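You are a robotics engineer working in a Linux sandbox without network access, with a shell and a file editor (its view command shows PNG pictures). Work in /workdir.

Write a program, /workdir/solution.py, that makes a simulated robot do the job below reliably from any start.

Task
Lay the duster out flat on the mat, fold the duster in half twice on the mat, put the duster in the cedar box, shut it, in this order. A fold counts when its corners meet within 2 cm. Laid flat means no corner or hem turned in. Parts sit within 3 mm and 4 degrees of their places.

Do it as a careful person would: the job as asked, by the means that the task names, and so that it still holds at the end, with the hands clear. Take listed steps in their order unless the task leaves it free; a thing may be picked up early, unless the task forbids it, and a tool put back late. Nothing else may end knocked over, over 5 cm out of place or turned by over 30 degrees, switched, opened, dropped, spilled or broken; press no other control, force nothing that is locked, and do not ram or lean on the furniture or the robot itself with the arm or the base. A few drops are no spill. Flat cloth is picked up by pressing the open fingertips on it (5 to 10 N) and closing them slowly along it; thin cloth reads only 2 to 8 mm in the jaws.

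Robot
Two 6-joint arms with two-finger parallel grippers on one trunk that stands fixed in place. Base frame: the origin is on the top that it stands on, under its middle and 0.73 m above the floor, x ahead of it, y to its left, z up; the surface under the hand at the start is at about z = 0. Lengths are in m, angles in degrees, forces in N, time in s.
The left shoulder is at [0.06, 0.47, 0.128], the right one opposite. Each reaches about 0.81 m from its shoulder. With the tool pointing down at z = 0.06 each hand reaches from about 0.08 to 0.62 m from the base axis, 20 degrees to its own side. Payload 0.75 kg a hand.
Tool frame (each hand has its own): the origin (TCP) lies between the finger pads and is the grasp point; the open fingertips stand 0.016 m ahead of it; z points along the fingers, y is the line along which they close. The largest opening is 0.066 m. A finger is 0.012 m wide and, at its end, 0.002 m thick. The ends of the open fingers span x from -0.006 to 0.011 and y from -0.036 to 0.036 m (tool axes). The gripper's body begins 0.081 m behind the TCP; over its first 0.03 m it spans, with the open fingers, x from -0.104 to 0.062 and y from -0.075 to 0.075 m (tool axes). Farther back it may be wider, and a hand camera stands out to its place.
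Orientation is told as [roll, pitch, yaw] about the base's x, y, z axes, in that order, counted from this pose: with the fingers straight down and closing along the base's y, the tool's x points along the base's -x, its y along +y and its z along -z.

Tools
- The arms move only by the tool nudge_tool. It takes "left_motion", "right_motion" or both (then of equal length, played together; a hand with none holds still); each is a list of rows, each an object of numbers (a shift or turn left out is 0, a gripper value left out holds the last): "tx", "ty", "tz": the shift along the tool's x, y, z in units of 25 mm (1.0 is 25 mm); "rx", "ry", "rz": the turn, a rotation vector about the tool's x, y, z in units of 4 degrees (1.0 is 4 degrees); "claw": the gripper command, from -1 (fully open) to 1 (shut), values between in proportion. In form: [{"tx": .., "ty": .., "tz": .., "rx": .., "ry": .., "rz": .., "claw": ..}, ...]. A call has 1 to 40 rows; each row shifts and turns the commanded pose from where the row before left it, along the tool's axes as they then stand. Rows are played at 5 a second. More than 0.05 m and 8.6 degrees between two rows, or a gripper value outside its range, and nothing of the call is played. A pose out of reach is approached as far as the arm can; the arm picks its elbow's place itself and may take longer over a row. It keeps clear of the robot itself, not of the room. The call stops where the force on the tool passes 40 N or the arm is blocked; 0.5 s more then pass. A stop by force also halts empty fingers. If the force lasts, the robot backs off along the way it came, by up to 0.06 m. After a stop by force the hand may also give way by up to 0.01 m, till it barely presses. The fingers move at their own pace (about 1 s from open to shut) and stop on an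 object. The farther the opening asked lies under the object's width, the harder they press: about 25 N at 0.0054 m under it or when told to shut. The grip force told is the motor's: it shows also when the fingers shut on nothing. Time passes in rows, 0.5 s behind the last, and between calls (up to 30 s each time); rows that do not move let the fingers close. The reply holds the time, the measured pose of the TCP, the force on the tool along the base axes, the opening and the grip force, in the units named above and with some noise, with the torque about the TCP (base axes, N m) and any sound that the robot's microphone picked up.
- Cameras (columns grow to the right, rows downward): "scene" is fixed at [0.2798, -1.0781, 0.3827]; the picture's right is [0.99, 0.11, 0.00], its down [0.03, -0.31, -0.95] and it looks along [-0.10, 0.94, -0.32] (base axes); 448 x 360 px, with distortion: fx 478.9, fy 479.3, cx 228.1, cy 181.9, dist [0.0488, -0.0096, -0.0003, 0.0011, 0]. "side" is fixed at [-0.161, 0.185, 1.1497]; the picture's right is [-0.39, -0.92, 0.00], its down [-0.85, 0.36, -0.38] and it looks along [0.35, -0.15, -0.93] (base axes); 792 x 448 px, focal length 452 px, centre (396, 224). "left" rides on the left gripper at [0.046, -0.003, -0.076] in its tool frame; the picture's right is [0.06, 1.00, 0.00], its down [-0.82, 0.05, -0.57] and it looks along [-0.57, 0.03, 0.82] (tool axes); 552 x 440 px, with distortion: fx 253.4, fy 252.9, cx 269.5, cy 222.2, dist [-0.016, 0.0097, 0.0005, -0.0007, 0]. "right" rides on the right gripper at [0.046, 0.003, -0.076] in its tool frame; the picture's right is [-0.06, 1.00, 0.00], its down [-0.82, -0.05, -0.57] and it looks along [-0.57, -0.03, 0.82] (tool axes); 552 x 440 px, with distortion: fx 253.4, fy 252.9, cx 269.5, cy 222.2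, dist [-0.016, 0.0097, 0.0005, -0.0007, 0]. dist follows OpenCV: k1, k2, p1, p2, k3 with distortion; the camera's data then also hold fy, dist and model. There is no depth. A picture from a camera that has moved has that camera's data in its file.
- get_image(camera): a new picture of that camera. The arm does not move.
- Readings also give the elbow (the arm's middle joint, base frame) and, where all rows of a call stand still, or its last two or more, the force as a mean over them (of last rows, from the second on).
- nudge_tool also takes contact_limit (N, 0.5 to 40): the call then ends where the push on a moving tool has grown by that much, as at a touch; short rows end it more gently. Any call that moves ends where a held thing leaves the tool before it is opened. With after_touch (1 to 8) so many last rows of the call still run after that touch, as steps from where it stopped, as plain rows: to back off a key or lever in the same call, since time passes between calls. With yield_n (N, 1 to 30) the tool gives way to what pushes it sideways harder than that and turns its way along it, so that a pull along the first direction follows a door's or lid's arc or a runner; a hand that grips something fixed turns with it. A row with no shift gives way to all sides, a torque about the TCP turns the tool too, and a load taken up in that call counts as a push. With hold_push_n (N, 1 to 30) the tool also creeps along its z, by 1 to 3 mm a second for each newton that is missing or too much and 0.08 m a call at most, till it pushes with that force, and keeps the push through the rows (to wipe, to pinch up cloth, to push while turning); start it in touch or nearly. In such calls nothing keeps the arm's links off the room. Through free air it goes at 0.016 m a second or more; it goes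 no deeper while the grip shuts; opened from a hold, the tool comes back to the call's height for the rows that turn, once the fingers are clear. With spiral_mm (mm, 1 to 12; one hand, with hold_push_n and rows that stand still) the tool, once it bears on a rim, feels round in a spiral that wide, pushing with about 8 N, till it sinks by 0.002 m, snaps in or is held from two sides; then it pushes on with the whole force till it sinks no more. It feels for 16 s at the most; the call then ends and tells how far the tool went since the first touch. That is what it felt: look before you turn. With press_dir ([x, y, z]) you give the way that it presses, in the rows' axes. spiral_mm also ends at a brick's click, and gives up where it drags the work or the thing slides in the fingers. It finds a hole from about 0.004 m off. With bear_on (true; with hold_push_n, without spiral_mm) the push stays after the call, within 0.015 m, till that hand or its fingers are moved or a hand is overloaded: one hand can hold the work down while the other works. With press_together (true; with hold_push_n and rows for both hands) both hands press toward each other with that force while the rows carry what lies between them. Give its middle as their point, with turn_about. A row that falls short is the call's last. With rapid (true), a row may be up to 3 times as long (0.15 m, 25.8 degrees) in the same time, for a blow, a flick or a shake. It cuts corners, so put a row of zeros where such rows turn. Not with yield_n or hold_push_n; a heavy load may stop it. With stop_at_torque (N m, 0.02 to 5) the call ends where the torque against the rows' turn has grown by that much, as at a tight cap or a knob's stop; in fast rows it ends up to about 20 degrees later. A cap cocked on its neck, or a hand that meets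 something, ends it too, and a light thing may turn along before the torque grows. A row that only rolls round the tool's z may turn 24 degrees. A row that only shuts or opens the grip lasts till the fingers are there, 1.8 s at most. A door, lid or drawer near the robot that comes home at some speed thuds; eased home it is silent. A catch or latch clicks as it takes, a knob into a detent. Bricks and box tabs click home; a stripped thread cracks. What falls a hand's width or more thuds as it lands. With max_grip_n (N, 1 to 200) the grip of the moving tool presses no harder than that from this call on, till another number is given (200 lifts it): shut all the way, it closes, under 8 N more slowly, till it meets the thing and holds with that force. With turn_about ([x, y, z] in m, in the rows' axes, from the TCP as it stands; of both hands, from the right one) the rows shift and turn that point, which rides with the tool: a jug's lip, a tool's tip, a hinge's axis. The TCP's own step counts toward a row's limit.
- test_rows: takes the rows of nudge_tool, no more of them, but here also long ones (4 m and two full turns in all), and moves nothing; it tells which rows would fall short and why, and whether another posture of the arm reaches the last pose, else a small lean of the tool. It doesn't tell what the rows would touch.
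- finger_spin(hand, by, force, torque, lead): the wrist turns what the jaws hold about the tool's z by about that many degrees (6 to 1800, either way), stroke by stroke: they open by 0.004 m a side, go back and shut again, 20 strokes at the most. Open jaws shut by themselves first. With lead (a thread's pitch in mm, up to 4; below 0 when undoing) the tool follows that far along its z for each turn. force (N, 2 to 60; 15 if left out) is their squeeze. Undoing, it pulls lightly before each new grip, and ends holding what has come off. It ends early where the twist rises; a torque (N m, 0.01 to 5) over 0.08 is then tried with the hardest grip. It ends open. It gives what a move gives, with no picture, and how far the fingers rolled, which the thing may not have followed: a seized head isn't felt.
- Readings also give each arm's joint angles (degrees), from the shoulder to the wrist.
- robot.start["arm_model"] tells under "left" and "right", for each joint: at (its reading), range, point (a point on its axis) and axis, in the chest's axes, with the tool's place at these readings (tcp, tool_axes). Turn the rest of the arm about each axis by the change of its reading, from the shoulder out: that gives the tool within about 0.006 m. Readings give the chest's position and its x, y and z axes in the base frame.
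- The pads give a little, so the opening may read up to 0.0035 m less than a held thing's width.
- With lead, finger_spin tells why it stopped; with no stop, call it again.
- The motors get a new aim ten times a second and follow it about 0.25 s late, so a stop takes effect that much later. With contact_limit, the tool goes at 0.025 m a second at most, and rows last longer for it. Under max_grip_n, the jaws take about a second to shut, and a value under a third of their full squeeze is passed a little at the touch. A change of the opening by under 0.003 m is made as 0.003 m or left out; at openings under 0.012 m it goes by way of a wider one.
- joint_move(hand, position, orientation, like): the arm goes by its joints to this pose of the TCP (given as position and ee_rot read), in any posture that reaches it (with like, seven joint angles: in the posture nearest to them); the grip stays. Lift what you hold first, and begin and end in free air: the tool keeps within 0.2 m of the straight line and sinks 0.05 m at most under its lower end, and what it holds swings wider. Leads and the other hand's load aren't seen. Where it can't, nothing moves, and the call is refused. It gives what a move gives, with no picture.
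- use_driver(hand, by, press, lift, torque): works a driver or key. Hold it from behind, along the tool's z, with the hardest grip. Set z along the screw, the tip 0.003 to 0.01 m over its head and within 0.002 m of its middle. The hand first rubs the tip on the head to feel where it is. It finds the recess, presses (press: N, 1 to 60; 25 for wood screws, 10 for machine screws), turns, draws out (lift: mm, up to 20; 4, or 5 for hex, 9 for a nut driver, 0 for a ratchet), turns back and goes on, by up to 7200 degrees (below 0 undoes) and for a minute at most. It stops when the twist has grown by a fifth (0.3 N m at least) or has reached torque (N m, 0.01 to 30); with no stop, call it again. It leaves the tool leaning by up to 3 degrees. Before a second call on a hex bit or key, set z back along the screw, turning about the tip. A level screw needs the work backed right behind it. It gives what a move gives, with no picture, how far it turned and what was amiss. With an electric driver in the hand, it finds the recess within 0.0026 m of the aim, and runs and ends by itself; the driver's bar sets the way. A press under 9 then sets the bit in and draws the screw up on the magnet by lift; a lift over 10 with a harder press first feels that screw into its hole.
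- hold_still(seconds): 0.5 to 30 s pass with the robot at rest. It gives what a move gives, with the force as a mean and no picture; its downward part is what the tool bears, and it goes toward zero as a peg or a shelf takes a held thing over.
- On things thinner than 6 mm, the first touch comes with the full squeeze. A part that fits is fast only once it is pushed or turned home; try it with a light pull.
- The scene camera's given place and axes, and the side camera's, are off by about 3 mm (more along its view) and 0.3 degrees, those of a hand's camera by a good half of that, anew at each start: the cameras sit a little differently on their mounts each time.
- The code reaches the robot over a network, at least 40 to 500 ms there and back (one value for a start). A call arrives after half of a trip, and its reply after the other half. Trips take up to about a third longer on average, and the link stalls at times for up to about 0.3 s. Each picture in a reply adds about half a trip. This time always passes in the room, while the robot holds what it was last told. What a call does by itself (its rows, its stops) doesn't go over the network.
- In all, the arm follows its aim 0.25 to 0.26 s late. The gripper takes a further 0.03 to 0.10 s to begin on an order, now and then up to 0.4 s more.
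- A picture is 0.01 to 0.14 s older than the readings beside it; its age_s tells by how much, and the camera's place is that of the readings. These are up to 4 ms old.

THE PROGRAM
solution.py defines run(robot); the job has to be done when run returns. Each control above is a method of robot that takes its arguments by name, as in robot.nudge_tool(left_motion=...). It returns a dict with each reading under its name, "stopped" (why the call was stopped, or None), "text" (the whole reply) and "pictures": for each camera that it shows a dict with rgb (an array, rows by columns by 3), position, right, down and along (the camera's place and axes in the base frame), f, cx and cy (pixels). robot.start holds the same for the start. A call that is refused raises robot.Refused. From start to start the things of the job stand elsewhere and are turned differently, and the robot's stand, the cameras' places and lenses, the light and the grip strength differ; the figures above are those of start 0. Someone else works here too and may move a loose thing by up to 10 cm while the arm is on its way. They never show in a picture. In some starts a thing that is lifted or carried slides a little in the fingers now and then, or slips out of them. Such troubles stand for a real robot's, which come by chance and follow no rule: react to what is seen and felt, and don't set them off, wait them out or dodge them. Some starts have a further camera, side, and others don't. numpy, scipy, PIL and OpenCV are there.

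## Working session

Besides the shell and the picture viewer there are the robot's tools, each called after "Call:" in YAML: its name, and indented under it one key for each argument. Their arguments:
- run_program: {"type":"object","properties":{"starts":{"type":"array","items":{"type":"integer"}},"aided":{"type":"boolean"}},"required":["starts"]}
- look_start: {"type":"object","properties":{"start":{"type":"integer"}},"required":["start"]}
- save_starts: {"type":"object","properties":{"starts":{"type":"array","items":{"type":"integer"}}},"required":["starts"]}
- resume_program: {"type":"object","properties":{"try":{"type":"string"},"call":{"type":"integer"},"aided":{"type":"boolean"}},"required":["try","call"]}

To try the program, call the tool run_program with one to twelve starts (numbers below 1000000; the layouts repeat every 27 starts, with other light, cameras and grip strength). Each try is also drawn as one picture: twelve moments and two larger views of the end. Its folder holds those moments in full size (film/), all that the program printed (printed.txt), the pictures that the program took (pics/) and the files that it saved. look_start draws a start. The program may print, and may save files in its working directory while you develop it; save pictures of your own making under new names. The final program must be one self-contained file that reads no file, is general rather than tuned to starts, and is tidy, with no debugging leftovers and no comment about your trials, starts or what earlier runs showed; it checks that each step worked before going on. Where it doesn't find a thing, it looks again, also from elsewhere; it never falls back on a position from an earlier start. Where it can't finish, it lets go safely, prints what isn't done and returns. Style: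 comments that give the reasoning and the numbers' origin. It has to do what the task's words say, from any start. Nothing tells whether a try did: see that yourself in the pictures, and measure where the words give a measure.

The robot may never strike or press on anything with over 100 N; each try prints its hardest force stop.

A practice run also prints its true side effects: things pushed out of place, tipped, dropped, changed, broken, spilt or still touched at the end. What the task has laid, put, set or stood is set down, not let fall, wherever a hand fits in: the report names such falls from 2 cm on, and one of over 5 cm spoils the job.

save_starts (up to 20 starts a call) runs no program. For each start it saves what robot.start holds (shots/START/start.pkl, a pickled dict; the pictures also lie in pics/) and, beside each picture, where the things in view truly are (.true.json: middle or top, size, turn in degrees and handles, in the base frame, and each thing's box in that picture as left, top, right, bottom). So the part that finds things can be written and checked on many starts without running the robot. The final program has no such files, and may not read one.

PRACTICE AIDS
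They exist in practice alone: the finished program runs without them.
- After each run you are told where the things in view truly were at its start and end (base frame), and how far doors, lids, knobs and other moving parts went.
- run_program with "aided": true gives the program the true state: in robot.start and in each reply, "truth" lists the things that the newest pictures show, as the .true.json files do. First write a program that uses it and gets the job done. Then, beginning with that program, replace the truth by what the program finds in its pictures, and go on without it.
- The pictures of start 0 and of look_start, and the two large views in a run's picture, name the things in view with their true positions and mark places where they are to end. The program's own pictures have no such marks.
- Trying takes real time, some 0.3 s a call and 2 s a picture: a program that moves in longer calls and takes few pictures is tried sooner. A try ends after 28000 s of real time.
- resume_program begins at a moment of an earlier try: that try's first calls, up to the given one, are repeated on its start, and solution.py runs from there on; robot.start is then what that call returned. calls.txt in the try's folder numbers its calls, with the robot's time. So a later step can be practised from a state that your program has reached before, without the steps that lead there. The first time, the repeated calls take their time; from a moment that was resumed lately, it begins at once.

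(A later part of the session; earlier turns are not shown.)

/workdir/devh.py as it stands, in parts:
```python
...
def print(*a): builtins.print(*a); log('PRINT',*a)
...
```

```bash
cd /workdir && cat devh.py; echo ------; cat exp.py; echo ------; cat tmp/exp_batch.py; echo -----; cat tmp/cornh.py; echo ----; cat tmp/f2h.py
```

```text
import os, pickle, builtins, time, traceback
np.set_printoptions(precision=4,suppress=True,linewidth=200,legacy='1.25')
LOG=open('log.txt','a',buffering=1)
def log(*a): builtins.print(*a,file=LOG)
def print(*a): builtins.print(*a); log('PRINT',*a)
START=int(os.getcwd().split('start')[-1].split('_')[0])
mm=lambda x: np.round(np.asarray(x,float)*1000).astype(int).tolist()
class Spy:
    """wraps the robot: logs every call and keeps pictures"""
    def __init__(s,robot): s.r=robot; s.start=robot.start; s.Refused=robot.Refused; s.n=0; s.calls=0; s.truth={t['name']:t for t in robot.start.get('truth',[])}; s.last=robot.start; s.job=None; s.tag=''; s.outs=0; s.kind='start'; s.tests=0
    def __getattr__(s,name):
        def call(**kw):
            r=getattr(s.r,name)(**kw); s.calls+=1
            for t in r.get('truth',[]): s.truth[t['name']]=t
            if name=='get_image':
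                s.n+=1; pic=dict(r['pictures'][kw['camera']]); pic['rgb']=cv2.imencode('.png',pic['rgb'])[1]; j=s.job
                pickle.dump(dict(cam=kw['camera'],pic=pic,read={k:v for k,v in s.last.items() if k not in('pictures','truth')},truth=dict(s.truth),tag=s.tag,model=s.start['arm_model'],
                    errors={a.name:a.errors for a in j.rig.arms} if j else None,grey={a.name:a.grey for a in j.rig.arms} if j else None,mat=j.scout.calibration.mat if j else None),open('look%03d.pkl'%s.n,'wb'))
                log(' #%d look %d %s'%(s.calls,s.n,kw['camera']),s.tag)
            elif name=='test_rows':
                s.tests+=1
                if 'short' in r['text']: log(' #%d test'%s.calls,r['text'][:260].replace('\n',' | '))
            elif 'left_position' in r:
                s.last=r
                for h in('left','right'):
                    if h+'_motion' in kw or kw.get('hand')==h:
                        log(' #%d t%.1f'%(s.calls,r['t']),h[0],len(kw.get(h+'_motion',[])),r[h+'_position'],r[h+'_ee_rot'],'F',r.get(h+'_mean force',r[h+'_ft_force']),'w',r[h+'_width'],r[h+'_finger_force'],{k:v for k,v in kw.items() if 'motion' not in k} or '',('STOP '+r['stopped'][:110]) if r['stopped'] else '',[l[:150] for l in r['text'].split('\n') if 'short' in l or 'sound' in l or 'heard' in l] or '')
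            return r
        return call
    def mine(s,P):
        m=s.job.scout.calibration.mat
        return (np.asarray(P,float)-[0.158,-0.131,0])@(spin('z',wrap(bearing(m[:3,0]),90))).T+m[:3,3]
    def corners(s): return s.mine(s.truth['duster']['own_corners']) if 'duster' in s.truth else None
    def now(s): return 't%.0f #%d'%(s.last.get('t',0),s.calls)
SPY=None
def patch(owner,name):
    def deco(f):
        old=getattr(owner,name); setattr(owner,name,lambda *a,**k: f(old,*a,**k)); return f
    return deco
@patch(Outline,'add')
def _(old,o,view): o.__dict__.setdefault('looks',[]).append(SPY.n); return old(o,view)
@patch(Quad,'__init__')
def _(old,q,o):
    old(q,o); SPY.outs+=1; c=SPY.corners(); d=SPY.truth.get('duster',{})
    tr=''
    if c is not None: tr='true sides %s diag %s open %s top %s'%(mm([norm((c[i]-c[(i+1)%4])[:2]) for i in range(4)]),mm([norm((c[0]-c[2])[:2]),norm((c[1]-c[3])[:2])]),d['lies_open'],d['top_z'])+' z%s'%mm([c[np.linalg.norm(c[:,:2]-k,axis=1).argmin(),2] for k in q.corners])+(' GAPS %s %s'%(gaps(),mm(c)) if SPY.kind in('F1','F2','box') else '')
    log('QUAD',SPY.outs,SPY.kind,SPY.now(),'open %.2f'%o.openness,'mid',mm(q.middle),'sides',mm(q.sides),'diag',mm(q.diagonals),'blunt',mm(q.blunt),'tip',[int(o.angles(0.01)[(i+np.arange(-8,9))%len(o.rim)].min()) for i in np.linalg.norm(o.rim[:,None]-q.corners,axis=2).argmin(0)],'stray',mm(q.stray),tr)
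    pickle.dump(dict(rim=o.rim,truth=c,tag=SPY.kind,looks=list(o.looks),open=o.openness,height=o.height,quad=q.corners,duster=d,call=SPY.calls),open('out%03d.pkl'%SPY.outs,'wb'))
def mark(pts):
    if not SPY.outs: return
    f='out%03d.pkl'%SPY.outs; o=pickle.load(open(f,'rb')); o['marks']=pts; pickle.dump(o,open(f,'wb'))
@patch(Job,'next_move')
def _(old,job,q,*a):
    o=q.outline; log('HEMS',[(round(d,1),int(norm(o.rim[a]-o.rim[b])*1000),int(bearing(o.rim[b]-o.rim[a]))) for d,a,b in o.hems()[:4]])
    kind,plan=old(job,q,*a); SPY.kind=kind; return kind,plan
_ff=first_feasible
def first_feasible(rig,makers,wooden=None):
    t0=time.process_time(); n=[0]; k=SPY.tests
    def count():
        for m in makers: n[0]+=1; yield m
    p=_ff(rig,count(),wooden); log('PLAN',type(p).__name__,'tried',n[0],'tests',SPY.tests-k,'cpu %.1f'%(time.process_time()-t0),mm(getattr(p,'end',0)))
    if hasattr(p,'grips'): mark([g.spot for g in p.grips.values()])
    return p
@patch(Lay,'carry')
def _(old,p,rig,*a):
    ok=old(p,rig,*a); log('ACT',SPY.kind,ok,mm([a.width*10 for a in p.grips]),SPY.now())
    if not ok: SPY.kind+='-x'
    return ok
@patch(Lay,'take')
def _(old,p,rig,*a):
    ok=old(p,rig,*a)
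    if not ok: log('ACT',SPY.kind,'missed',mm([a.width*10 for a in p.grips]),SPY.now()); SPY.kind+='-m'
    return ok
@patch(Job,'make_move')
def _(old,job,*a):
    try: return old(job,*a)
    except Trouble as t: log('TROUBLE',t,SPY.now()); SPY.kind+='-t'; raise
@patch(Wipe,'carry')
def _(old,p,rig): old(p,rig); log('ACT',SPY.kind,SPY.now())
@patch(Job,'fold')
def _(old,job,q,folds,*a): SPY.kind='F1' if folds is first_folds else 'F2'; log('STEP',SPY.kind,SPY.now()); return old(job,q,folds,*a)
@patch(Job,'stow')
def _(old,job,q): SPY.kind='box'; log('STEP stow',SPY.now()); return old(job,q)
@patch(Job,'shut')
def _(old,job): log('STEP shut',SPY.now()); return old(job)
@patch(Stow,'take')
def _(old,p,rig):
    mark([p.run[1]]); ok=old(p,rig); log('ACT beak',ok,p.arm.width,mm(p.arm.tip-vec(p.run[1],0)),SPY.now()); return ok
@patch(Shut,'take')
def _(old,p,rig):
    h=old(p,rig); log('ACT knob',h is not None,p.arm.width,SPY.now()); return h
@patch(Scout,'find')
def _(old,s,name,*a):
    f=old(s,name,*a); t=SPY.truth.get('cedar '+name); log('FOUND',name,np.round(f[0]*1000,1),np.round(f[1:],4),(np.round(SPY.mine(t['centre'])*1000,1),t['yaw'],t['tilt']) if t else '',SPY.now()); return f
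@patch(Scout,'calibrate')
def _(old,s):
    old(s); c=s.calibration; log('CAL',[c.count(a) for a in s.rig.arms],mm(c.mat[:2,3]),round(bearing(c.mat[:3,0]),1),[a.grey for a in s.rig.arms],SPY.now())
    pickle.dump(({a.name:a.errors for a in s.rig.arms},c.mat,SPY.start['arm_model'],{a.name:a.grey for a in s.rig.arms}),open('/workdir/tmp/cal%d.pkl'%START,'wb'))
@patch(Job,'__init__')
def _(old,job,robot): old(job,robot); SPY.job=job
def TP(x,y,z,yaw,lean=0): return tip_pose(vec(x,y,z),attitude(yaw,lean))
def rejob(boot='cal'):
    errors,mat,model,*grey=pickle.load(open('/workdir/tmp/%s%d.pkl'%(boot,START),'rb'))
    st=dict(SPY.start)
    if 'left_position' not in st: st.update(SPY.hold_still(seconds=0.5))
    st['arm_model']=model; SPY.start=st; SPY.last=st; job=Job(SPY); job.scout.calibration.mat=mat
    for a in job.rig.arms: a.errors=errors[a.name]; a.grey=grey[0][a.name] if grey else None; a.view.pose=a.camera_pose(a.view.angles,a.view.told); a.view.tool=a.pose
    return job
def shot(cam='scene',tag=''):
    SPY.tag=tag; SPY.get_image(camera=cam); SPY.tag=''
_run=run
def main(): _run(SPY)
def run(robot):
    global SPY
    SPY=Spy(robot)
    try: main()
    except Exception: log('CRASH',traceback.format_exc())
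    log('END',SPY.now())
_pinch=pinch
def pinch(rig,grips,bite,push):
    fold=SPY.kind=='F1'; c0=SPY.corners()
    ok=_pinch(rig,grips,bite,push)
    if fold and c0 is not None:
        SPY.tag='pinched'; rig.look(rig.right); SPY.tag=''
        c=SPY.corners(); o=np.argsort(c0[:,0]+0.1*c0[:,1])
        log('PINCHED',[(mm((a.tip-vec(g.spot,0))*10),round(np.degrees(np.arcsin(a.pose[2,1])),1)) for a,g in grips.items()],[(a.width,SPY.last[a.name+'_finger_force']) for a in grips],'spots',mm([g.spot for g in grips.values()]),'corners',mm(c0[o,:2]),'moved',mm((c-c0)[o,:2]))
    return ok
@patch(Rig,'follow')
def _(old,rig,stages,**k):
    r=old(rig,stages,**k)
    if SPY.kind=='F1' and holding(rig.arms) and SPY.corners() is not None:
        shot(tag='held'); c=SPY.corners(); log('HELD',mm([a.tip for a in rig.arms]),[a.width for a in rig.arms],mm(c))
    return r

def gaps():
    c=SPY.corners(); return mm([norm(c[i]-c[j]) for i,j in ((0,1),(1,2),(2,3),(3,0),(0,2),(1,3))])

def pairs():
    c=SPY.corners(); return mm(c) if c is not None else None
@patch(TurnOver,'take')
def _(old,p,rig):
    ok=old(p,rig); shot('right','scooped'); log('ACT scoop',ok,[a.width for a in rig.arms],'tips',mm([a.tip for a in rig.arms]),'plan',mm([p.starts[a] for a in rig.arms]),pairs(),SPY.now()); return ok
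@patch(TurnOver,'corner_shift')
def _(old,p,view):
    r=old(p,view); log('ACT shift',mm(r),'target',mm(p.target),'tip',mm(SPY.job.rig.right.tip),pairs()); return r
@patch(TurnOver,'carry')
def _(old,p,rig):
    ok=old(p,rig); log('ACT turned',ok,SPY.now()); return ok
_mv=Rig.move
def _move(rig,ways,speed=0.18,*a,**k):
    if SPY.kind=='F2' and speed==0.035 and isinstance(ways.get(rig.right),list) and len(ways[rig.right])==2 and LEGS:
        p,q=ways[rig.right]; shot('right','pre'); log('LEG pre',mm(rig.left.tip),pairs())
        for w,t in ((p,'in'),(between(p,q,0.5),'half'),(q,'end')):
            r=_mv(rig,{rig.right:w},speed); shot('right',t); log('LEG',t,pairs())
            if r: return r
        return None
    return _mv(rig,ways,speed,*a,**k)
Rig.move=_move; LEGS=True
------
exec(open('/workdir/tmp/cornh.py').read())
def main():
    job=rejob(); rig=job.rig; SPY.kind='x'
    job.last_seen=vec(0.21,-0.14); q=Quad(job.look()); o=q.outline; job.scout.rest()
    hs=[h for h in o.hems() if h[0]<2]; hs.sort(key=lambda h:o.rim[h[1]][0]+o.rim[h[2]][0]); _,a,b=hs[0]
    plan=first_feasible(rig,lays_by_a_hem(rig,o,job.place,a,b,True),job.scout.wooden)
    job.make_move('hem',plan); job.let_go(); q=Quad(job.look())
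    c=SPY.corners()[3,:2]; i=np.linalg.norm(q.corners-c,axis=1).argmin(); c=q.corners[i]; inw=unit(q.middle-c)
    job.scout.look_down(rig.right,c+0.04*inw,0.08)
    one_wipe(job,c+0.07*inw,-0.075*inw,c+0.26*inw); q=Quad(job.look())
    job.scout.look_down(rig.right,c+0.04*inw,0.08)
------
MOST_LAYS=9; MOST_ROUNDS=2
def _folded(q,l,w): return np.abs(q.sides-[l,w,l,w]).max()<0.025 and q.stray<0.02
Quad.is_folded=_folded
-----
exec(open('/workdir/tmp/f2h.py').read())
def worst(q):
    i=int(np.argmax(q.blunt)); return i,q.corners[i],unit(q.middle-q.corners[i])
def one_wipe(job,spot,shift,hold_at=None):
    rig=job.rig; job.scout.rest()
    if hold_at is None:
        makers=(lambda: Wipe({arm:(g,shift)}) for arm in sorted(rig.arms,key=lambda a:norm(spot-a.shoulder[:2])) for cl in (shift,across(shift)) for g in grips_at(arm,spot,cl))
    else: makers=wipes(rig,[(spot,shift),(hold_at,vec(0,0))])
    plan=first_feasible(rig,makers,job.scout.wooden); plan.carry(rig)
def close_up(job,c,inw):
    rig=job.rig; p=c-0.03*inw
    for yaw in (bearing(inw),bearing(inw)-40,bearing(inw)+40):
        if job.scout.look_from(rig.right,TP(p[0],p[1],0.03,yaw,40)) is not None: return
def sides(): c=SPY.corners(); return mm([norm(c[i]-c[(i+1)%4]) for i in range(4)]+[norm(c[0]-c[2]),norm(c[1]-c[3])])
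def shake(rig,arms,offs):
    return rig.play({a:[(shifted(a.aim,vec(o)),None) for o in offs] for a in arms},rapid=True)
----
def loadquad(run,n):
    o=pickle.load(open('/workdir/runs/%s/out%03d.pkl'%(run,n),'rb')); q=Quad.__new__(Quad); q.corners=o['quad']; q.middle=q.corners.mean(0); return q
C0=[None]
def state(tag,cam='scene'):
    shot(cam,tag); c=SPY.corners()
    if C0[0] is None: C0[0]=c
    c0=C0[0]; o=np.lexsort((c0[:,2].round(3),(c0[:,0]>c0[:,0].mean())))
    rig=SPY.job.rig
    log('STATE',tag,SPY.now(),'w',mm([a.width*10 for a in rig.arms]),'moved',mm((c-c0)[o]),'gaps',gaps())
def close_jaws(rig,grips,bite,to=0.0):
    aims = {arm: arm.aim for arm in grips}
    for _ in range(5):
        now = min(bite, max(arm.width for arm in grips))
        openings = vec(np.linspace(now, to, 2 + int((now-to) / 0.005))[1:], to, to)
        closed = (bite - np.maximum(openings - 0.003, 0.003)) / 2
        if not rig.play({arm: [(shifted(aims[arm], vec(grip.slide, 0) * way), opening) for way, opening in zip(closed, openings)] for arm, grip in grips.items()}): break
def finish(job,plan):
    rig=job.rig
    rig.follow(plan.up,speed=0.12); state('hung'); rig.follow(plan.down,speed=0.12); state('laid')
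    rig.jaws(rig.arms,0.03,rows=4); rise(rig,rig.arms); state('free')
def touch(rig, grips, push):
    def sink(shifts, shares):
        rig.play({arm: [(shifted(arm.aim, shift * share), None) for share in shares] + [(None, None)] * 3 for arm, shift in shifts.items()})
    sink({arm: UP * (grip.floor + 0.014 - arm.tip[2]) for arm, grip in grips.items()}, (0.4, 0.8, 1.0))
    idle = {arm: arm.force[2] for arm in grips}
    sink({arm: vec(0.8 * (grip.spot - arm.tip[:2]), grip.touch_height() - 0.001 - arm.tip[2]) for arm, grip in grips.items()}, (0.6, 1.0))
    for _ in range(6):
        missing = {arm: (push[arm] if isinstance(push,dict) else push) - arm.force[2] + idle[arm] for arm in grips}
        if max(missing.values()) < 2: break
        sink({arm: -UP * min(lack / 2000, 0.005) for arm, lack in missing.items() if lack >= 2}, (0.5,1.0,))
def unload(rig,arms,up=0.002):
    rig.play({a:[(between(a.aim,shifted(a.pose,UP*up),s),None) for s in (0.5,1,1,1)] for a in arms})
def edge_views(job,xs=(0.21,0.29),y=None):
    rig=job.rig; c=SPY.corners(); y=c[:,1].min() if y is None else y
    for x in xs:
        rig.travel({rig.right:TP(x,y-0.02,0.03,90,40)}); shot('right','edge')
def flip(job,g,bite,q,drag=0.07,back=0.012,low=0.012):
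    """g: shut grips at the far end"""
    rig=job.rig; u=unit(q.at(1,0.5)-q.at(0,0.5))
    def at(d,z): return {a:tip_pose(vec(gr.spot+u*d,z),gr.R) for a,gr in g.items()}
    return at
def flip_plan(rig,q,aR=0.022,bR=0.010,biteR=0.04,aL=0.045,bL=0.022,biteL=0.03,drag=0.10,leanL=15,endlean=45,roll=160,over=0.0,zR=0.016,zL=0.016,tiltR=15,yawL=180):
    L,R=rig.arms
    K,M=q.at(1,0),q.at(1,1); v=unit(M-K); u=unit(q.at(1,0.5)-q.at(0,0.5)); U=vec(u,0); V=vec(across(u),0)
    g={L:Grip(M-aL*u-(bL-biteL/2)*v,attitude(bearing(u)+yawL,leanL*heading(yawL)[0]),-v),R:Grip(K-aR*u+(bR+biteR/2)*v,attitude(bearing(u),-30),v)}
    s={L:g[L].shut(biteL),R:g[R].shut(biteR)}
    fold={L:(q.at(0.5,1)-s[L].spot)@u,R:(q.at(0.5,0)-s[R].spot)@u}   # negative
    rot=lambda ax,deg: rotation(ax*np.radians(deg))
    def ori(a,f,t):
        if a is R: return rot(U,tiltR*t)@attitude(bearing(u),-30+(endlean+30)*f)
        R0=attitude(bearing(u)+yawL,leanL*(1-t)*heading(yawL)[0])
        return rot(U,-45*t)@R0@spin('z',roll*f*SG)
    SG=1
    z=ori(L,0.5,1)@ (ori(L,0,1).T@U)
    if z[2]<0: SG=-1
    def at(d,z,f,t): return {a:tip_pose(vec(s[a].spot+u*d[a],z[a]),ori(a,f,t)) for a in (L,R)}
    both=lambda x:{L:x,R:x}
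    pull=[at(both(0.0),both(0.006),0,0),at(both(drag*0.3),both(0.022),0,0.5),at(both(drag),both(0.028),0,1)]
    arc=[]
    for f in (0.15,0.3,0.45,0.6,0.75,0.9,1.0):
        arc.append(at({a:drag+fold[a]*(1-np.cos(np.pi*f))-over*f for a in s},{a:-fold[a]*0.72*np.sin(np.pi*f)+0.028*(1-f)+f*(zR if a is R else zL) for a in s},f,1))
    return g,pull,arc

def beak_R(direction,tilt,side):
    """fingers point along 'direction' (level part), tilted from the vertical; closing in that vertical plane"""
    return rotation(-vec(across(direction),0)*np.radians(tilt))@attitude(bearing(direction)+side)
def low_tip(point,R,opening):
    return tip_pose(point+R[:,1]*np.sign(R[2,1])*opening/2,R)
def close2(rig,grips,aims,start,to):
    for _ in range(5):
        n=2+int(max(min(start[a],a.width)-to[a] for a in grips)/0.005)
        tr={}
        for a,g in grips.items():
            op=vec(np.linspace(min(start[a],a.width),to[a],n)[1:],to[a],to[a]); cl=(start[a]-np.maximum(op-0.003,0.003))/2
            tr[a]=[(shifted(aims[a],vec(g.slide,0)*w),o) for w,o in zip(cl,op)]
        if not rig.play(tr): break
class Turn:
    def __init__(s,rig,q,aL=0.035,bL=0.022,biteL=0.03,lean=30,tl=25,off=30,tilt=50,depth=0.028,inset=0.018,op=0.05,lift=0.03,entry=0.035,drag=0.02,over=0.0,zR=0.012,zL=0.02,tm=40):
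        L,R=rig.arms; s.biteL=biteL; s.op=op
        K,M=q.at(1,0),q.at(1,1); v=unit(M-K); u=unit(q.at(1,0.5)-q.at(0,0.5)); U=vec(u,0); s.u,s.v=u,v
        s.g=Grip(M-aL*u-(bL-biteL/2)*v,attitude(bearing(u),lean),-v); sL=s.g.shut(biteL).spot
        rot=lambda ax,deg: rotation(ax*np.radians(deg))
        LL=[rot(U,-tl)@s.g.R,attitude(bearing(u)-90,tm),rot(U,-35)@attitude(bearing(u)-180,lean-10)]
        s.lift=[tip_pose(vec(sL,0.015),s.g.R),tip_pose(vec(sL,lift),LL[0])]
        R0=beak_R(heading(bearing(-u)-off),tilt,-90); s.R0=R0
        RR=[R0,attitude(bearing(u)+90,28),beak_R(heading(bearing(u)+off),tilt-5,90)]
        s.out=low_tip(vec(M+0.012*u-entry*v,0.004),R0,op); s.inn=low_tip(vec(M-depth*u-entry*v,0.004),R0,op)
        sR=K-depth*u+inset*v; s.sR=sR; s.end=low_tip(vec(sR,0.004),R0,op)
        mix=lambda X,f: between(pose_of(0,X[int(f>0.5)]),pose_of(0,X[int(f>0.5)+1]),2*f-int(f>0.5))[:3,:3]
        sp={L:sL,R:sR}; a={L:(sL-q.at(0.5,1))@u,R:(sR-q.at(0.5,0))@u}; z0={L:lift,R:0.02}; z1={L:zL,R:zR}
        s.arc=[]
        for f in (0,0.15,0.3,0.45,0.6,0.75,0.9,1.0):
            o={L:mix(LL,f),R:mix(RR,f)}; s.arc.append({h:tip_pose(vec(sp[h]+u*(drag-a[h]*(1-np.cos(np.pi*f))-over*f),a[h]*0.7*np.sin(np.pi*f)+z0[h]*(1-f)+z1[h]*f),o[h]) for h in (L,R)})
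```

```bash
cd /workdir && cat sheet.py | head -40; for d in runs/060_start*; do echo == $d; grep -E "^QUAD" $d/log.txt | awk '{printf "%s:%s ", $3, $7} END {print ""}'; done
```

```text
# sheet.py RUN cols size start... : one row (or more) per start
from outv import *
run,cols,size=sys.argv[1],int(sys.argv[2]),float(sys.argv[3]); ims=[];labs=[]
ds=sorted(glob.glob('runs/%s_start*'%run),key=lambda d:int(d.split('start')[-1]))
for d in ds:
    if sys.argv[4:] and d.split('start')[-1] not in sys.argv[4:]: continue
    r=[outim(f,size,1590//cols) for f in sorted(glob.glob(d+'/out*.pkl'))]
    ims+=[x[0] for x in r]; labs+=[x[1] for x in r]
    while len(ims)%cols: ims.append(ims[-1]*0); labs.append('')
mont(ims,'tmp/a.png',cols,1,labs)
== runs/060_start24
start:0.31 corner:0.51 ends:0.58 hem:1.03 hem:1.03 F1:0.52 F2:0.28 box:0.27 
== runs/060_start25
start:0.34 corner:0.37 ends:0.38 corner:0.37 ends:0.38 corner:0.39 ends:0.48 hem:0.83 hem:1.02 hem:1.02 F1:0.52 F1:0.53 corner:0.53 
== runs/060_start26
start:0.36 corner:0.57 ends:0.55 hem:1.03 hem:1.04 F1:0.53 F1:0.53 corner:0.59 ends:0.51 corner:0.29 ends:0.36 corner:0.37 corner:0.46 
== runs/060_start27
start:0.35 corner:0.56 ends:0.52 corner:0.42 ends:0.56 hem:1.01 hem:1.01 F1:0.52 F1:0.53 corner:0.47 ends:0.56 hem:0.59 hem:0.97 
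== runs/060_start28
start:0.30 corner:0.38 ends:0.35 corner:0.41 ends:0.57 hem:1.02 hem:1.02 F1:0.53 F2:0.27 box:0.30 box:0.33 fetch:0.40 corner:0.43 ends:0.38 corner:0.37 
== runs/060_start29
start:0.37 corner:0.46 ends:0.51 hem:0.47 hem:0.49 hem:0.50 ends:0.50 corner:0.39 ends:0.48 hem:0.78 
== runs/060_start30
start:0.37 corner:0.41 ends-m:0.43 ends:0.48 hem:0.93 hem:0.92 hem:0.95 hem:0.98 hem:0.99 hem:0.96 
== runs/060_start31
start:0.36 corner:0.36 ends:0.52 corner:0.45 ends-m:0.46 ends:0.48 corner:0.49 ends:0.52 hem:1.04 hem:1.03 hem:1.03 hem:1.02 
== runs/060_start32
start:0.29 corner:0.41 ends:0.61 hem:1.02 hem:1.03 F1:0.53 F2:0.28 box:0.27 box:0.32 fetch:0.42 corner:0.38 ends:0.50 hem:0.82 hem:0.98 hem:1.03 
== runs/060_start33
start:0.30 corner:0.25 ends:0.49 hem:0.61 hem:0.94 hem:0.85 hem:0.82 hem:0.91 hem:0.99 hem:0.87 
== runs/060_start34
start:0.32 corner:0.51 ends-m:0.53 ends:0.56 hem:1.00 hem-m:0.99 hem:1.02 hem:1.03 hem:1.02 hem:1.03 
== runs/060_start35
start:0.27 corner:0.40 ends:0.42 hem:0.49 ends:0.46 corner:0.29 corner:0.29 ends:0.32 corner:0.33 ends:0.51 
```

```bash
cd /workdir && python3 sheet.py 060 10 0.5 && python3 -c "
from PIL import Image; print(Image.open('/workdir/tmp/a.png').size)"
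```

```text
(1600, 2880)
```

View /workdir/tmp/a.png

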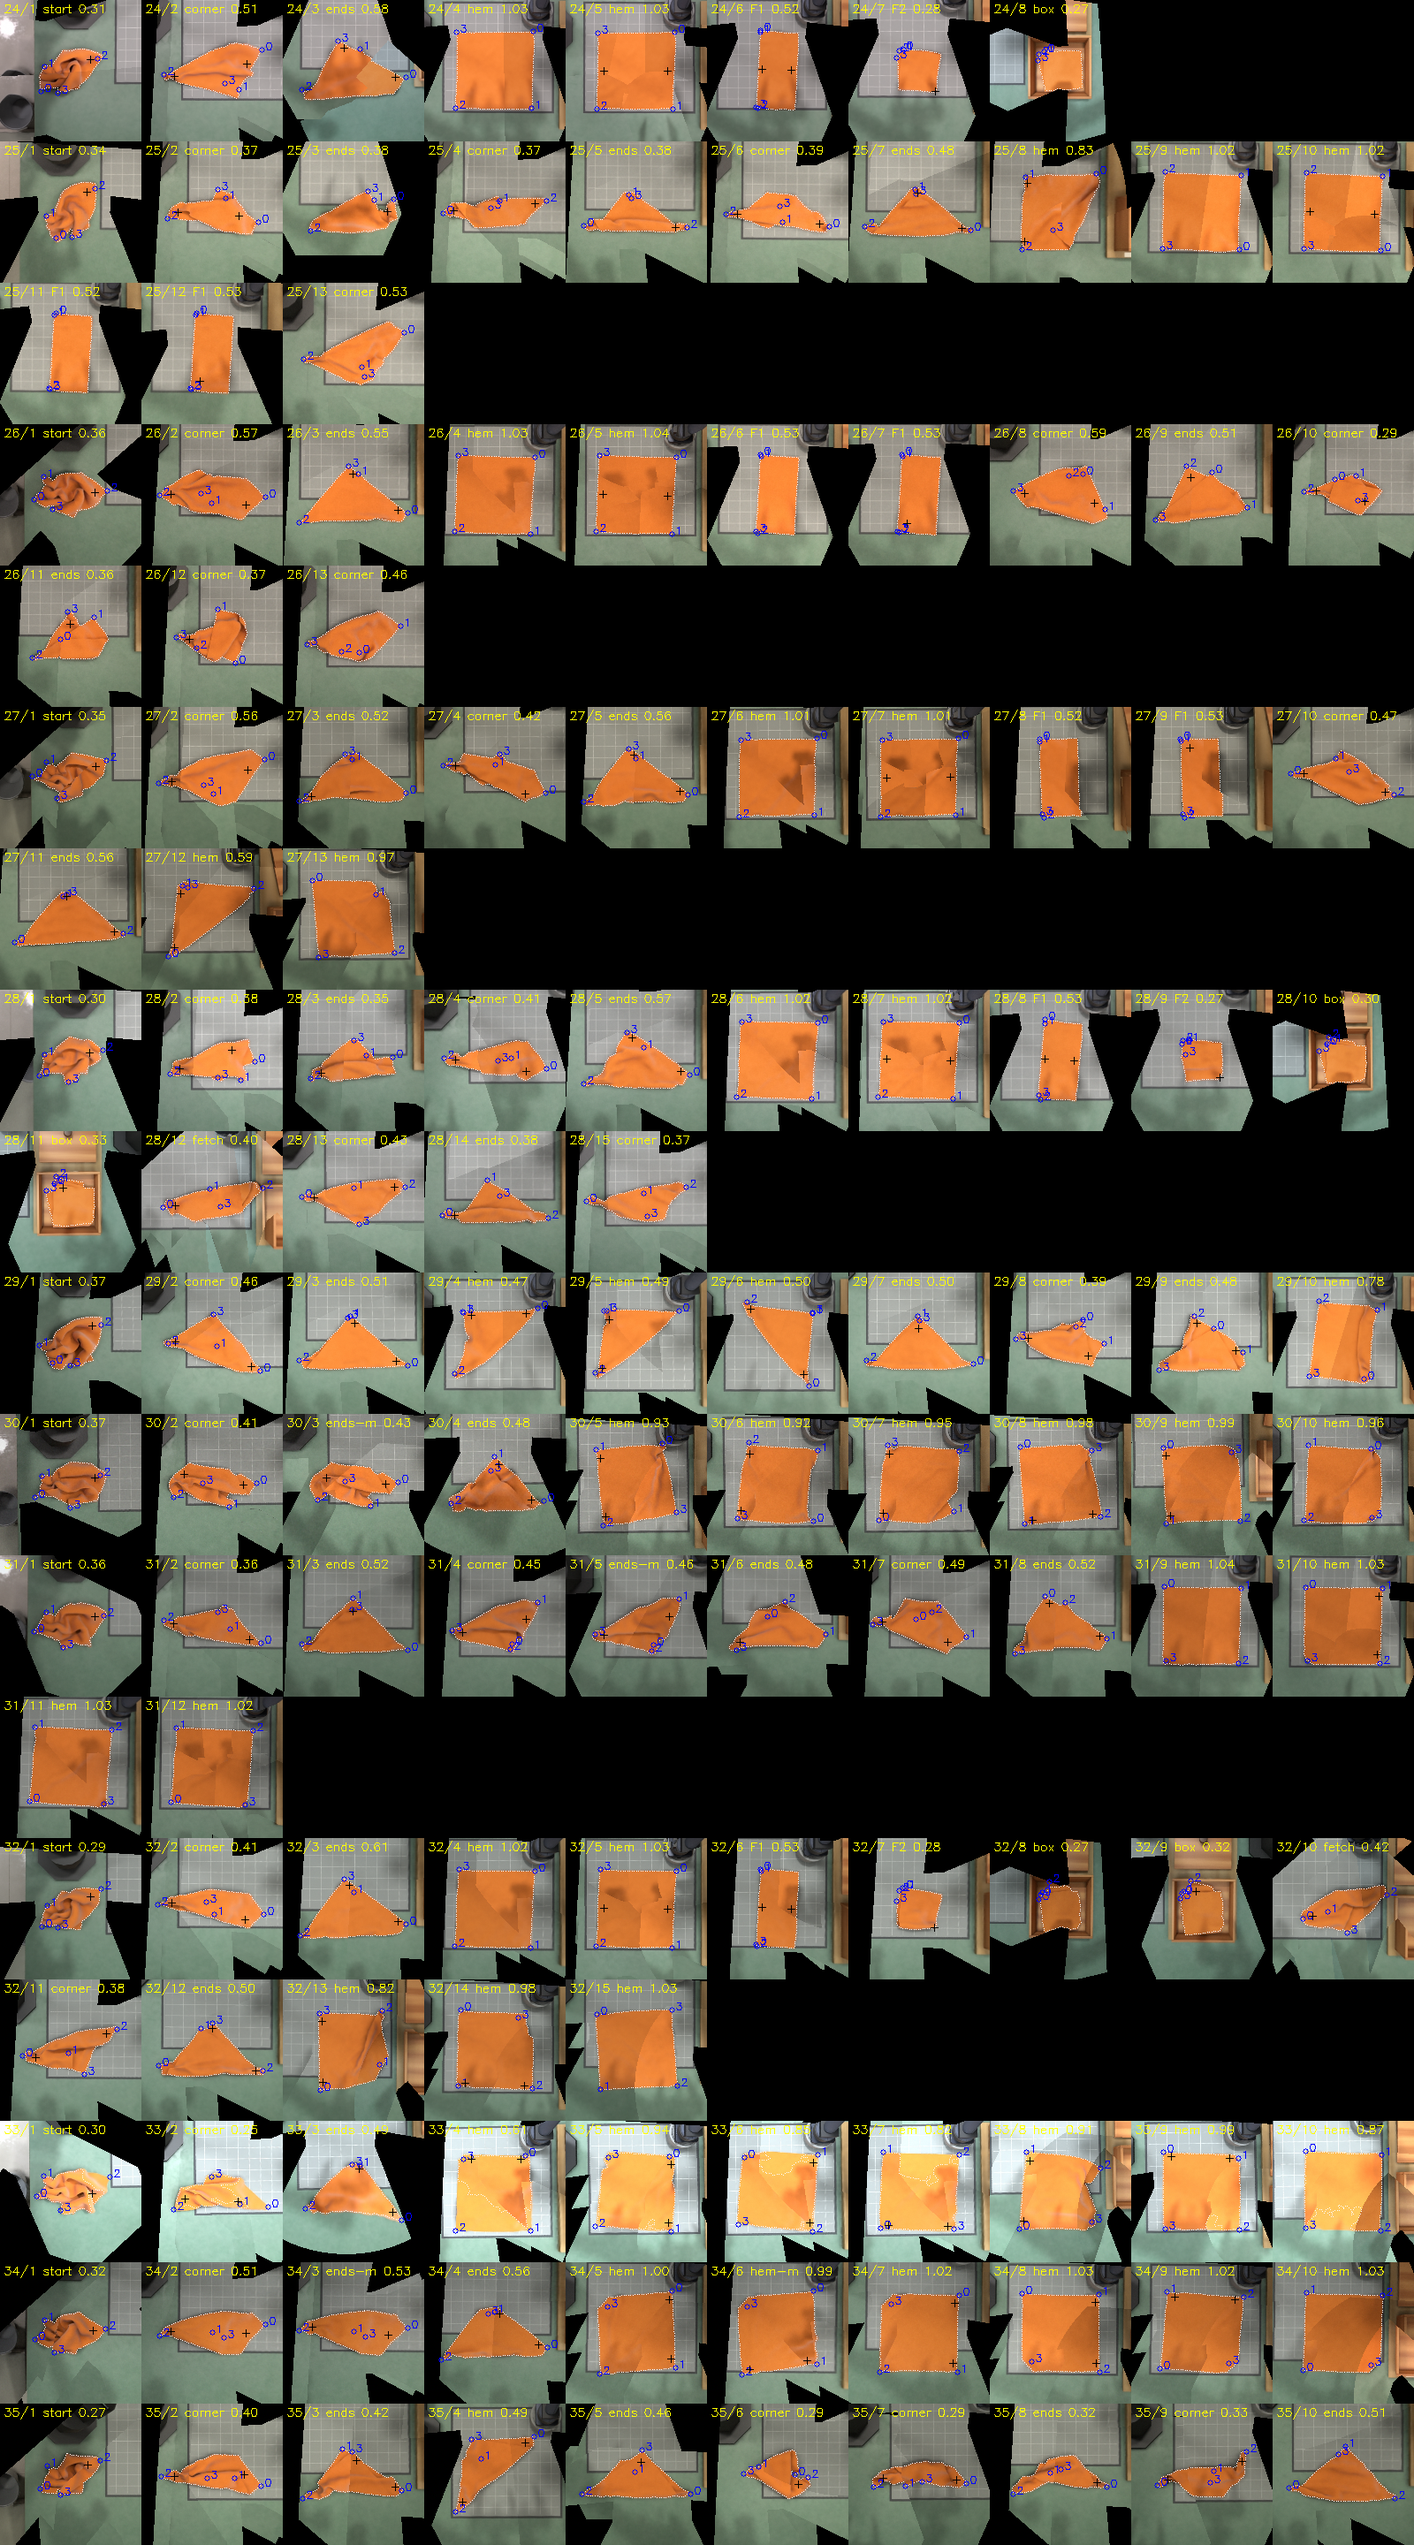

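```bash
cd /workdir && for s in 30 31 34 32 25; do echo == $s; grep -E "^QUAD" runs/060_start$s/log.txt | awk '$7>0.8' | cut -c1-330; done
```

```text
== 30
QUAD 5 hem t196 #120 open 0.93 mid [179, -122] sides [275, 268, 255, 238] diag [370, 362] blunt [5, 7, 8, 1] tip [109, 105, 126, 125] stray 8 true sides [238, 271, 262, 251] diag [359, 363] open 0.89 top 0.026 z[1, 1, 1, 16]
QUAD 6 hem t248 #148 open 0.92 mid [201, -142] sides [268, 247, 270, 242] diag [353, 373] blunt [9, 8, 9, 4] tip [104, 125, 168, 116] stray 23 true sides [253, 249, 273, 272] diag [363, 377] open 0.9 top 0.024 z[1, 1, 10, 1]
QUAD 7 hem t300 #176 open 0.95 mid [186, -131] sides [268, 255, 268, 277] diag [367, 387] blunt [14, 0, 31, 11] tip [100, 104, 171, 105] stray 24 true sides [267, 217, 256, 269] diag [378, 333] open 0.93 top 0.02 z[1, 6, 5, 1]
QUAD 8 hem t353 #204 open 0.98 mid [188, -143] sides [275, 280, 265, 244] diag [387, 365] blunt [6, 4, 10, 17] tip [113, 106, 127, 102] stray 13 true sides [274, 272, 238, 256] diag [378, 356] open 0.95 top 0.017 z[1, 7, 1, 1]
QUAD 9 hem t400 #232 open 0.99 mid [341, -79] sides [266, 269, 268, 271] diag [382, 377] blunt [5, 2, 5, 23] tip [103, 95, 117, 155] stray 16 true sides [270, 265, 247, 244] diag [380, 344] open 0.98 top 0.014 z[1, 6, 1, 1]
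QUAD 10 hem t450 #260 open 0.96 mid [210, -141] sides [274, 270, 261, 259] diag [379, 373] blunt [3, 8, 27, 19] tip [113, 128, 126, 137] stray 18 true sides [224, 268, 240, 245] diag [349, 341] open 0.94 top 0.018 z[1, 1, 1, 1]
== 31
QUAD 9 hem t390 #205 open 1.04 mid [214, -140] sides [275, 271, 272, 275] diag [382, 391] blunt [2, 6, 6, 2] tip [108, 104, 124, 115] stray 5 true sides [272, 267, 261, 263] diag [379, 373] open 0.99 top 0.026 z[4, 26, 1, 8]
QUAD 10 hem t400 #214 open 1.03 mid [214, -140] sides [274, 271, 272, 276] diag [383, 390] blunt [3, 19, 5, 2] tip [113, 150, 117, 115] stray 13 true sides [272, 267, 261, 263] diag [379, 373] open 0.99 top 0.026 z[4, 26, 1, 8]
QUAD 11 hem t449 #241 open 1.03 mid [212, -143] sides [270, 271, 275, 270] diag [380, 387] blunt [3, 4, 4, 2] tip [117, 117, 106, 105] stray 6 true sides [266, 272, 266, 263] diag [387, 367] open 0.99 top 0.023 z[7, 4, 23, 1]
QUAD 12 hem t461 #253 open 1.02 mid [212, -143] sides [271, 271, 273, 272] diag [379, 389] blunt [3, 5, 10, 3] tip [114, 116, 129, 105] stray 7 true sides [266, 272, 266, 263] diag [387, 367] open 0.99 top 0.023 z[7, 4, 23, 1]
== 34
QUAD 5 hem t245 #133 open 1.00 mid [211, -153] sides [270, 268, 273, 269] diag [372, 391] blunt [26, 1, 4, 4] tip [172, 90, 110, 104] stray 19 true sides [273, 271, 241, 237] diag [393, 325] open 0.97 top 0.011 z[1, 8, 1, 1]
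QUAD 6 hem-m t291 #155 open 0.99 mid [209, -150] sides [276, 271, 257, 272] diag [370, 391] blunt [28, 6, 3, 3] tip [166, 101, 102, 107] stray 19 true sides [262, 272, 244, 241] diag [392, 323] open 0.96 top 0.014 z[1, 7, 2, 1]
QUAD 7 hem t340 #179 open 1.02 mid [289, -141] sides [273, 274, 272, 272] diag [382, 390] blunt [27, 3, 2, 4] tip [164, 97, 105, 105] stray 20 true sides [273, 276, 244, 243] diag [392, 337] open 0.99 top 0.008 z[1, 4, 3, 1]
QUAD 8 hem t399 #205 open 1.03 mid [204, -140] sides [273, 275, 270, 273] diag [388, 384] blunt [0, 27, 3, 4] tip [105, 161, 105, 97] stray 19 true sides [272, 275, 243, 246] diag [392, 337] open 0.99 top 0.007 z[1, 1, 5, 2]
QUAD 9 hem t456 #231 open 1.02 mid [203, -145] sides [273, 272, 274, 272] diag [383, 389] blunt [3, 4, 28, 2] tip [94, 115, 164, 105] stray 20 true sides [273, 273, 242, 244] diag [391, 335] open 0.99 top 0.007 z[2, 1, 1, 6]
QUAD 10 hem t511 #258 open 1.03 mid [252, -82] sides [273, 272, 275, 275] diag [385, 389] blunt [3, 3, 27, 1] tip [104, 105, 168, 105] stray 20 true sides [277, 270, 252, 244] diag [390, 345] open 0.99 top 0.014 z[2, 1, 1, 6]
== 32
QUAD 4 hem t201 #109 open 1.02 mid [209, -148] sides [271, 268, 273, 272] diag [378, 390] blunt [3, 3, 2, 2] tip [96, 107, 103, 116] stray 3 true sides [275, 271, 276, 270] diag [393, 379] open 0.99 top 0.006 z[2, 3, 4, 4]
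QUAD 5 hem t215 #121 open 1.03 mid [209, -148] sides [273, 270, 272, 273] diag [378, 390] blunt [4, 2, 1, 1] tip [108, 105, 94, 114] stray 4 true sides [275, 271, 276, 270] diag [393, 379] open 0.99 top 0.006 z[2, 3, 4, 4]
QUAD 13 hem t558 #286 open 0.82 mid [253, -75] sides [282, 261, 228, 218] diag [348, 348] blunt [6, 8, 48, 10] tip [115, 115, 175, 139] stray 34 true sides [228, 194, 222, 271] diag [357, 280] open 0.79 top 0.025 z[4, 9, 1, 1]
QUAD 14 hem t618 #314 open 0.98 mid [201, -142] sides [268, 271, 270, 268] diag [385, 376] blunt [6, 3, 5, 27] tip [107, 102, 105, 105] stray 27 true sides [268, 265, 258, 207] diag [379, 322] open 0.94 top 0.019 z[6, 15, 9, 2]
QUAD 15 hem t671 #342 open 1.03 mid [287, -145] sides [268, 273, 274, 271] diag [386, 382] blunt [6, 1, 3, 5] tip [117, 104, 105, 114] stray 4 true sides [270, 272, 271, 266] diag [383, 381] open 0.99 top 0.01 z[6, 9, 3, 1]
== 25
QUAD 8 hem t380 #202 open 0.83 mid [244, -102] sides [263, 174, 295, 281] diag [308, 399] blunt [7, 11, 3, 20] tip [138, 110, 136, 141] stray 10 true sides [253, 258, 128, 256] diag [379, 214] open 0.81 top 0.021 z[14, 9, 10, 1]
QUAD 9 hem t435 #231 open 1.02 mid [205, -141] sides [272, 269, 272, 274] diag [387, 382] blunt [7, 6, 8, 1] tip [106, 116, 124, 117] stray 6 true sides [264, 268, 273, 273] diag [381, 381] open 0.99 top 0.011 z[3, 1, 1, 11]
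QUAD 10 hem t445 #240 open 1.02 mid [204, -141] sides [272, 269, 269, 275] diag [385, 382] blunt [6, 4, 5, 1] tip [108, 105, 114, 117] stray 5 true sides [264, 268, 273, 273] diag [381, 381] open 0.99 top 0.011 z[3, 1, 1, 11]
```

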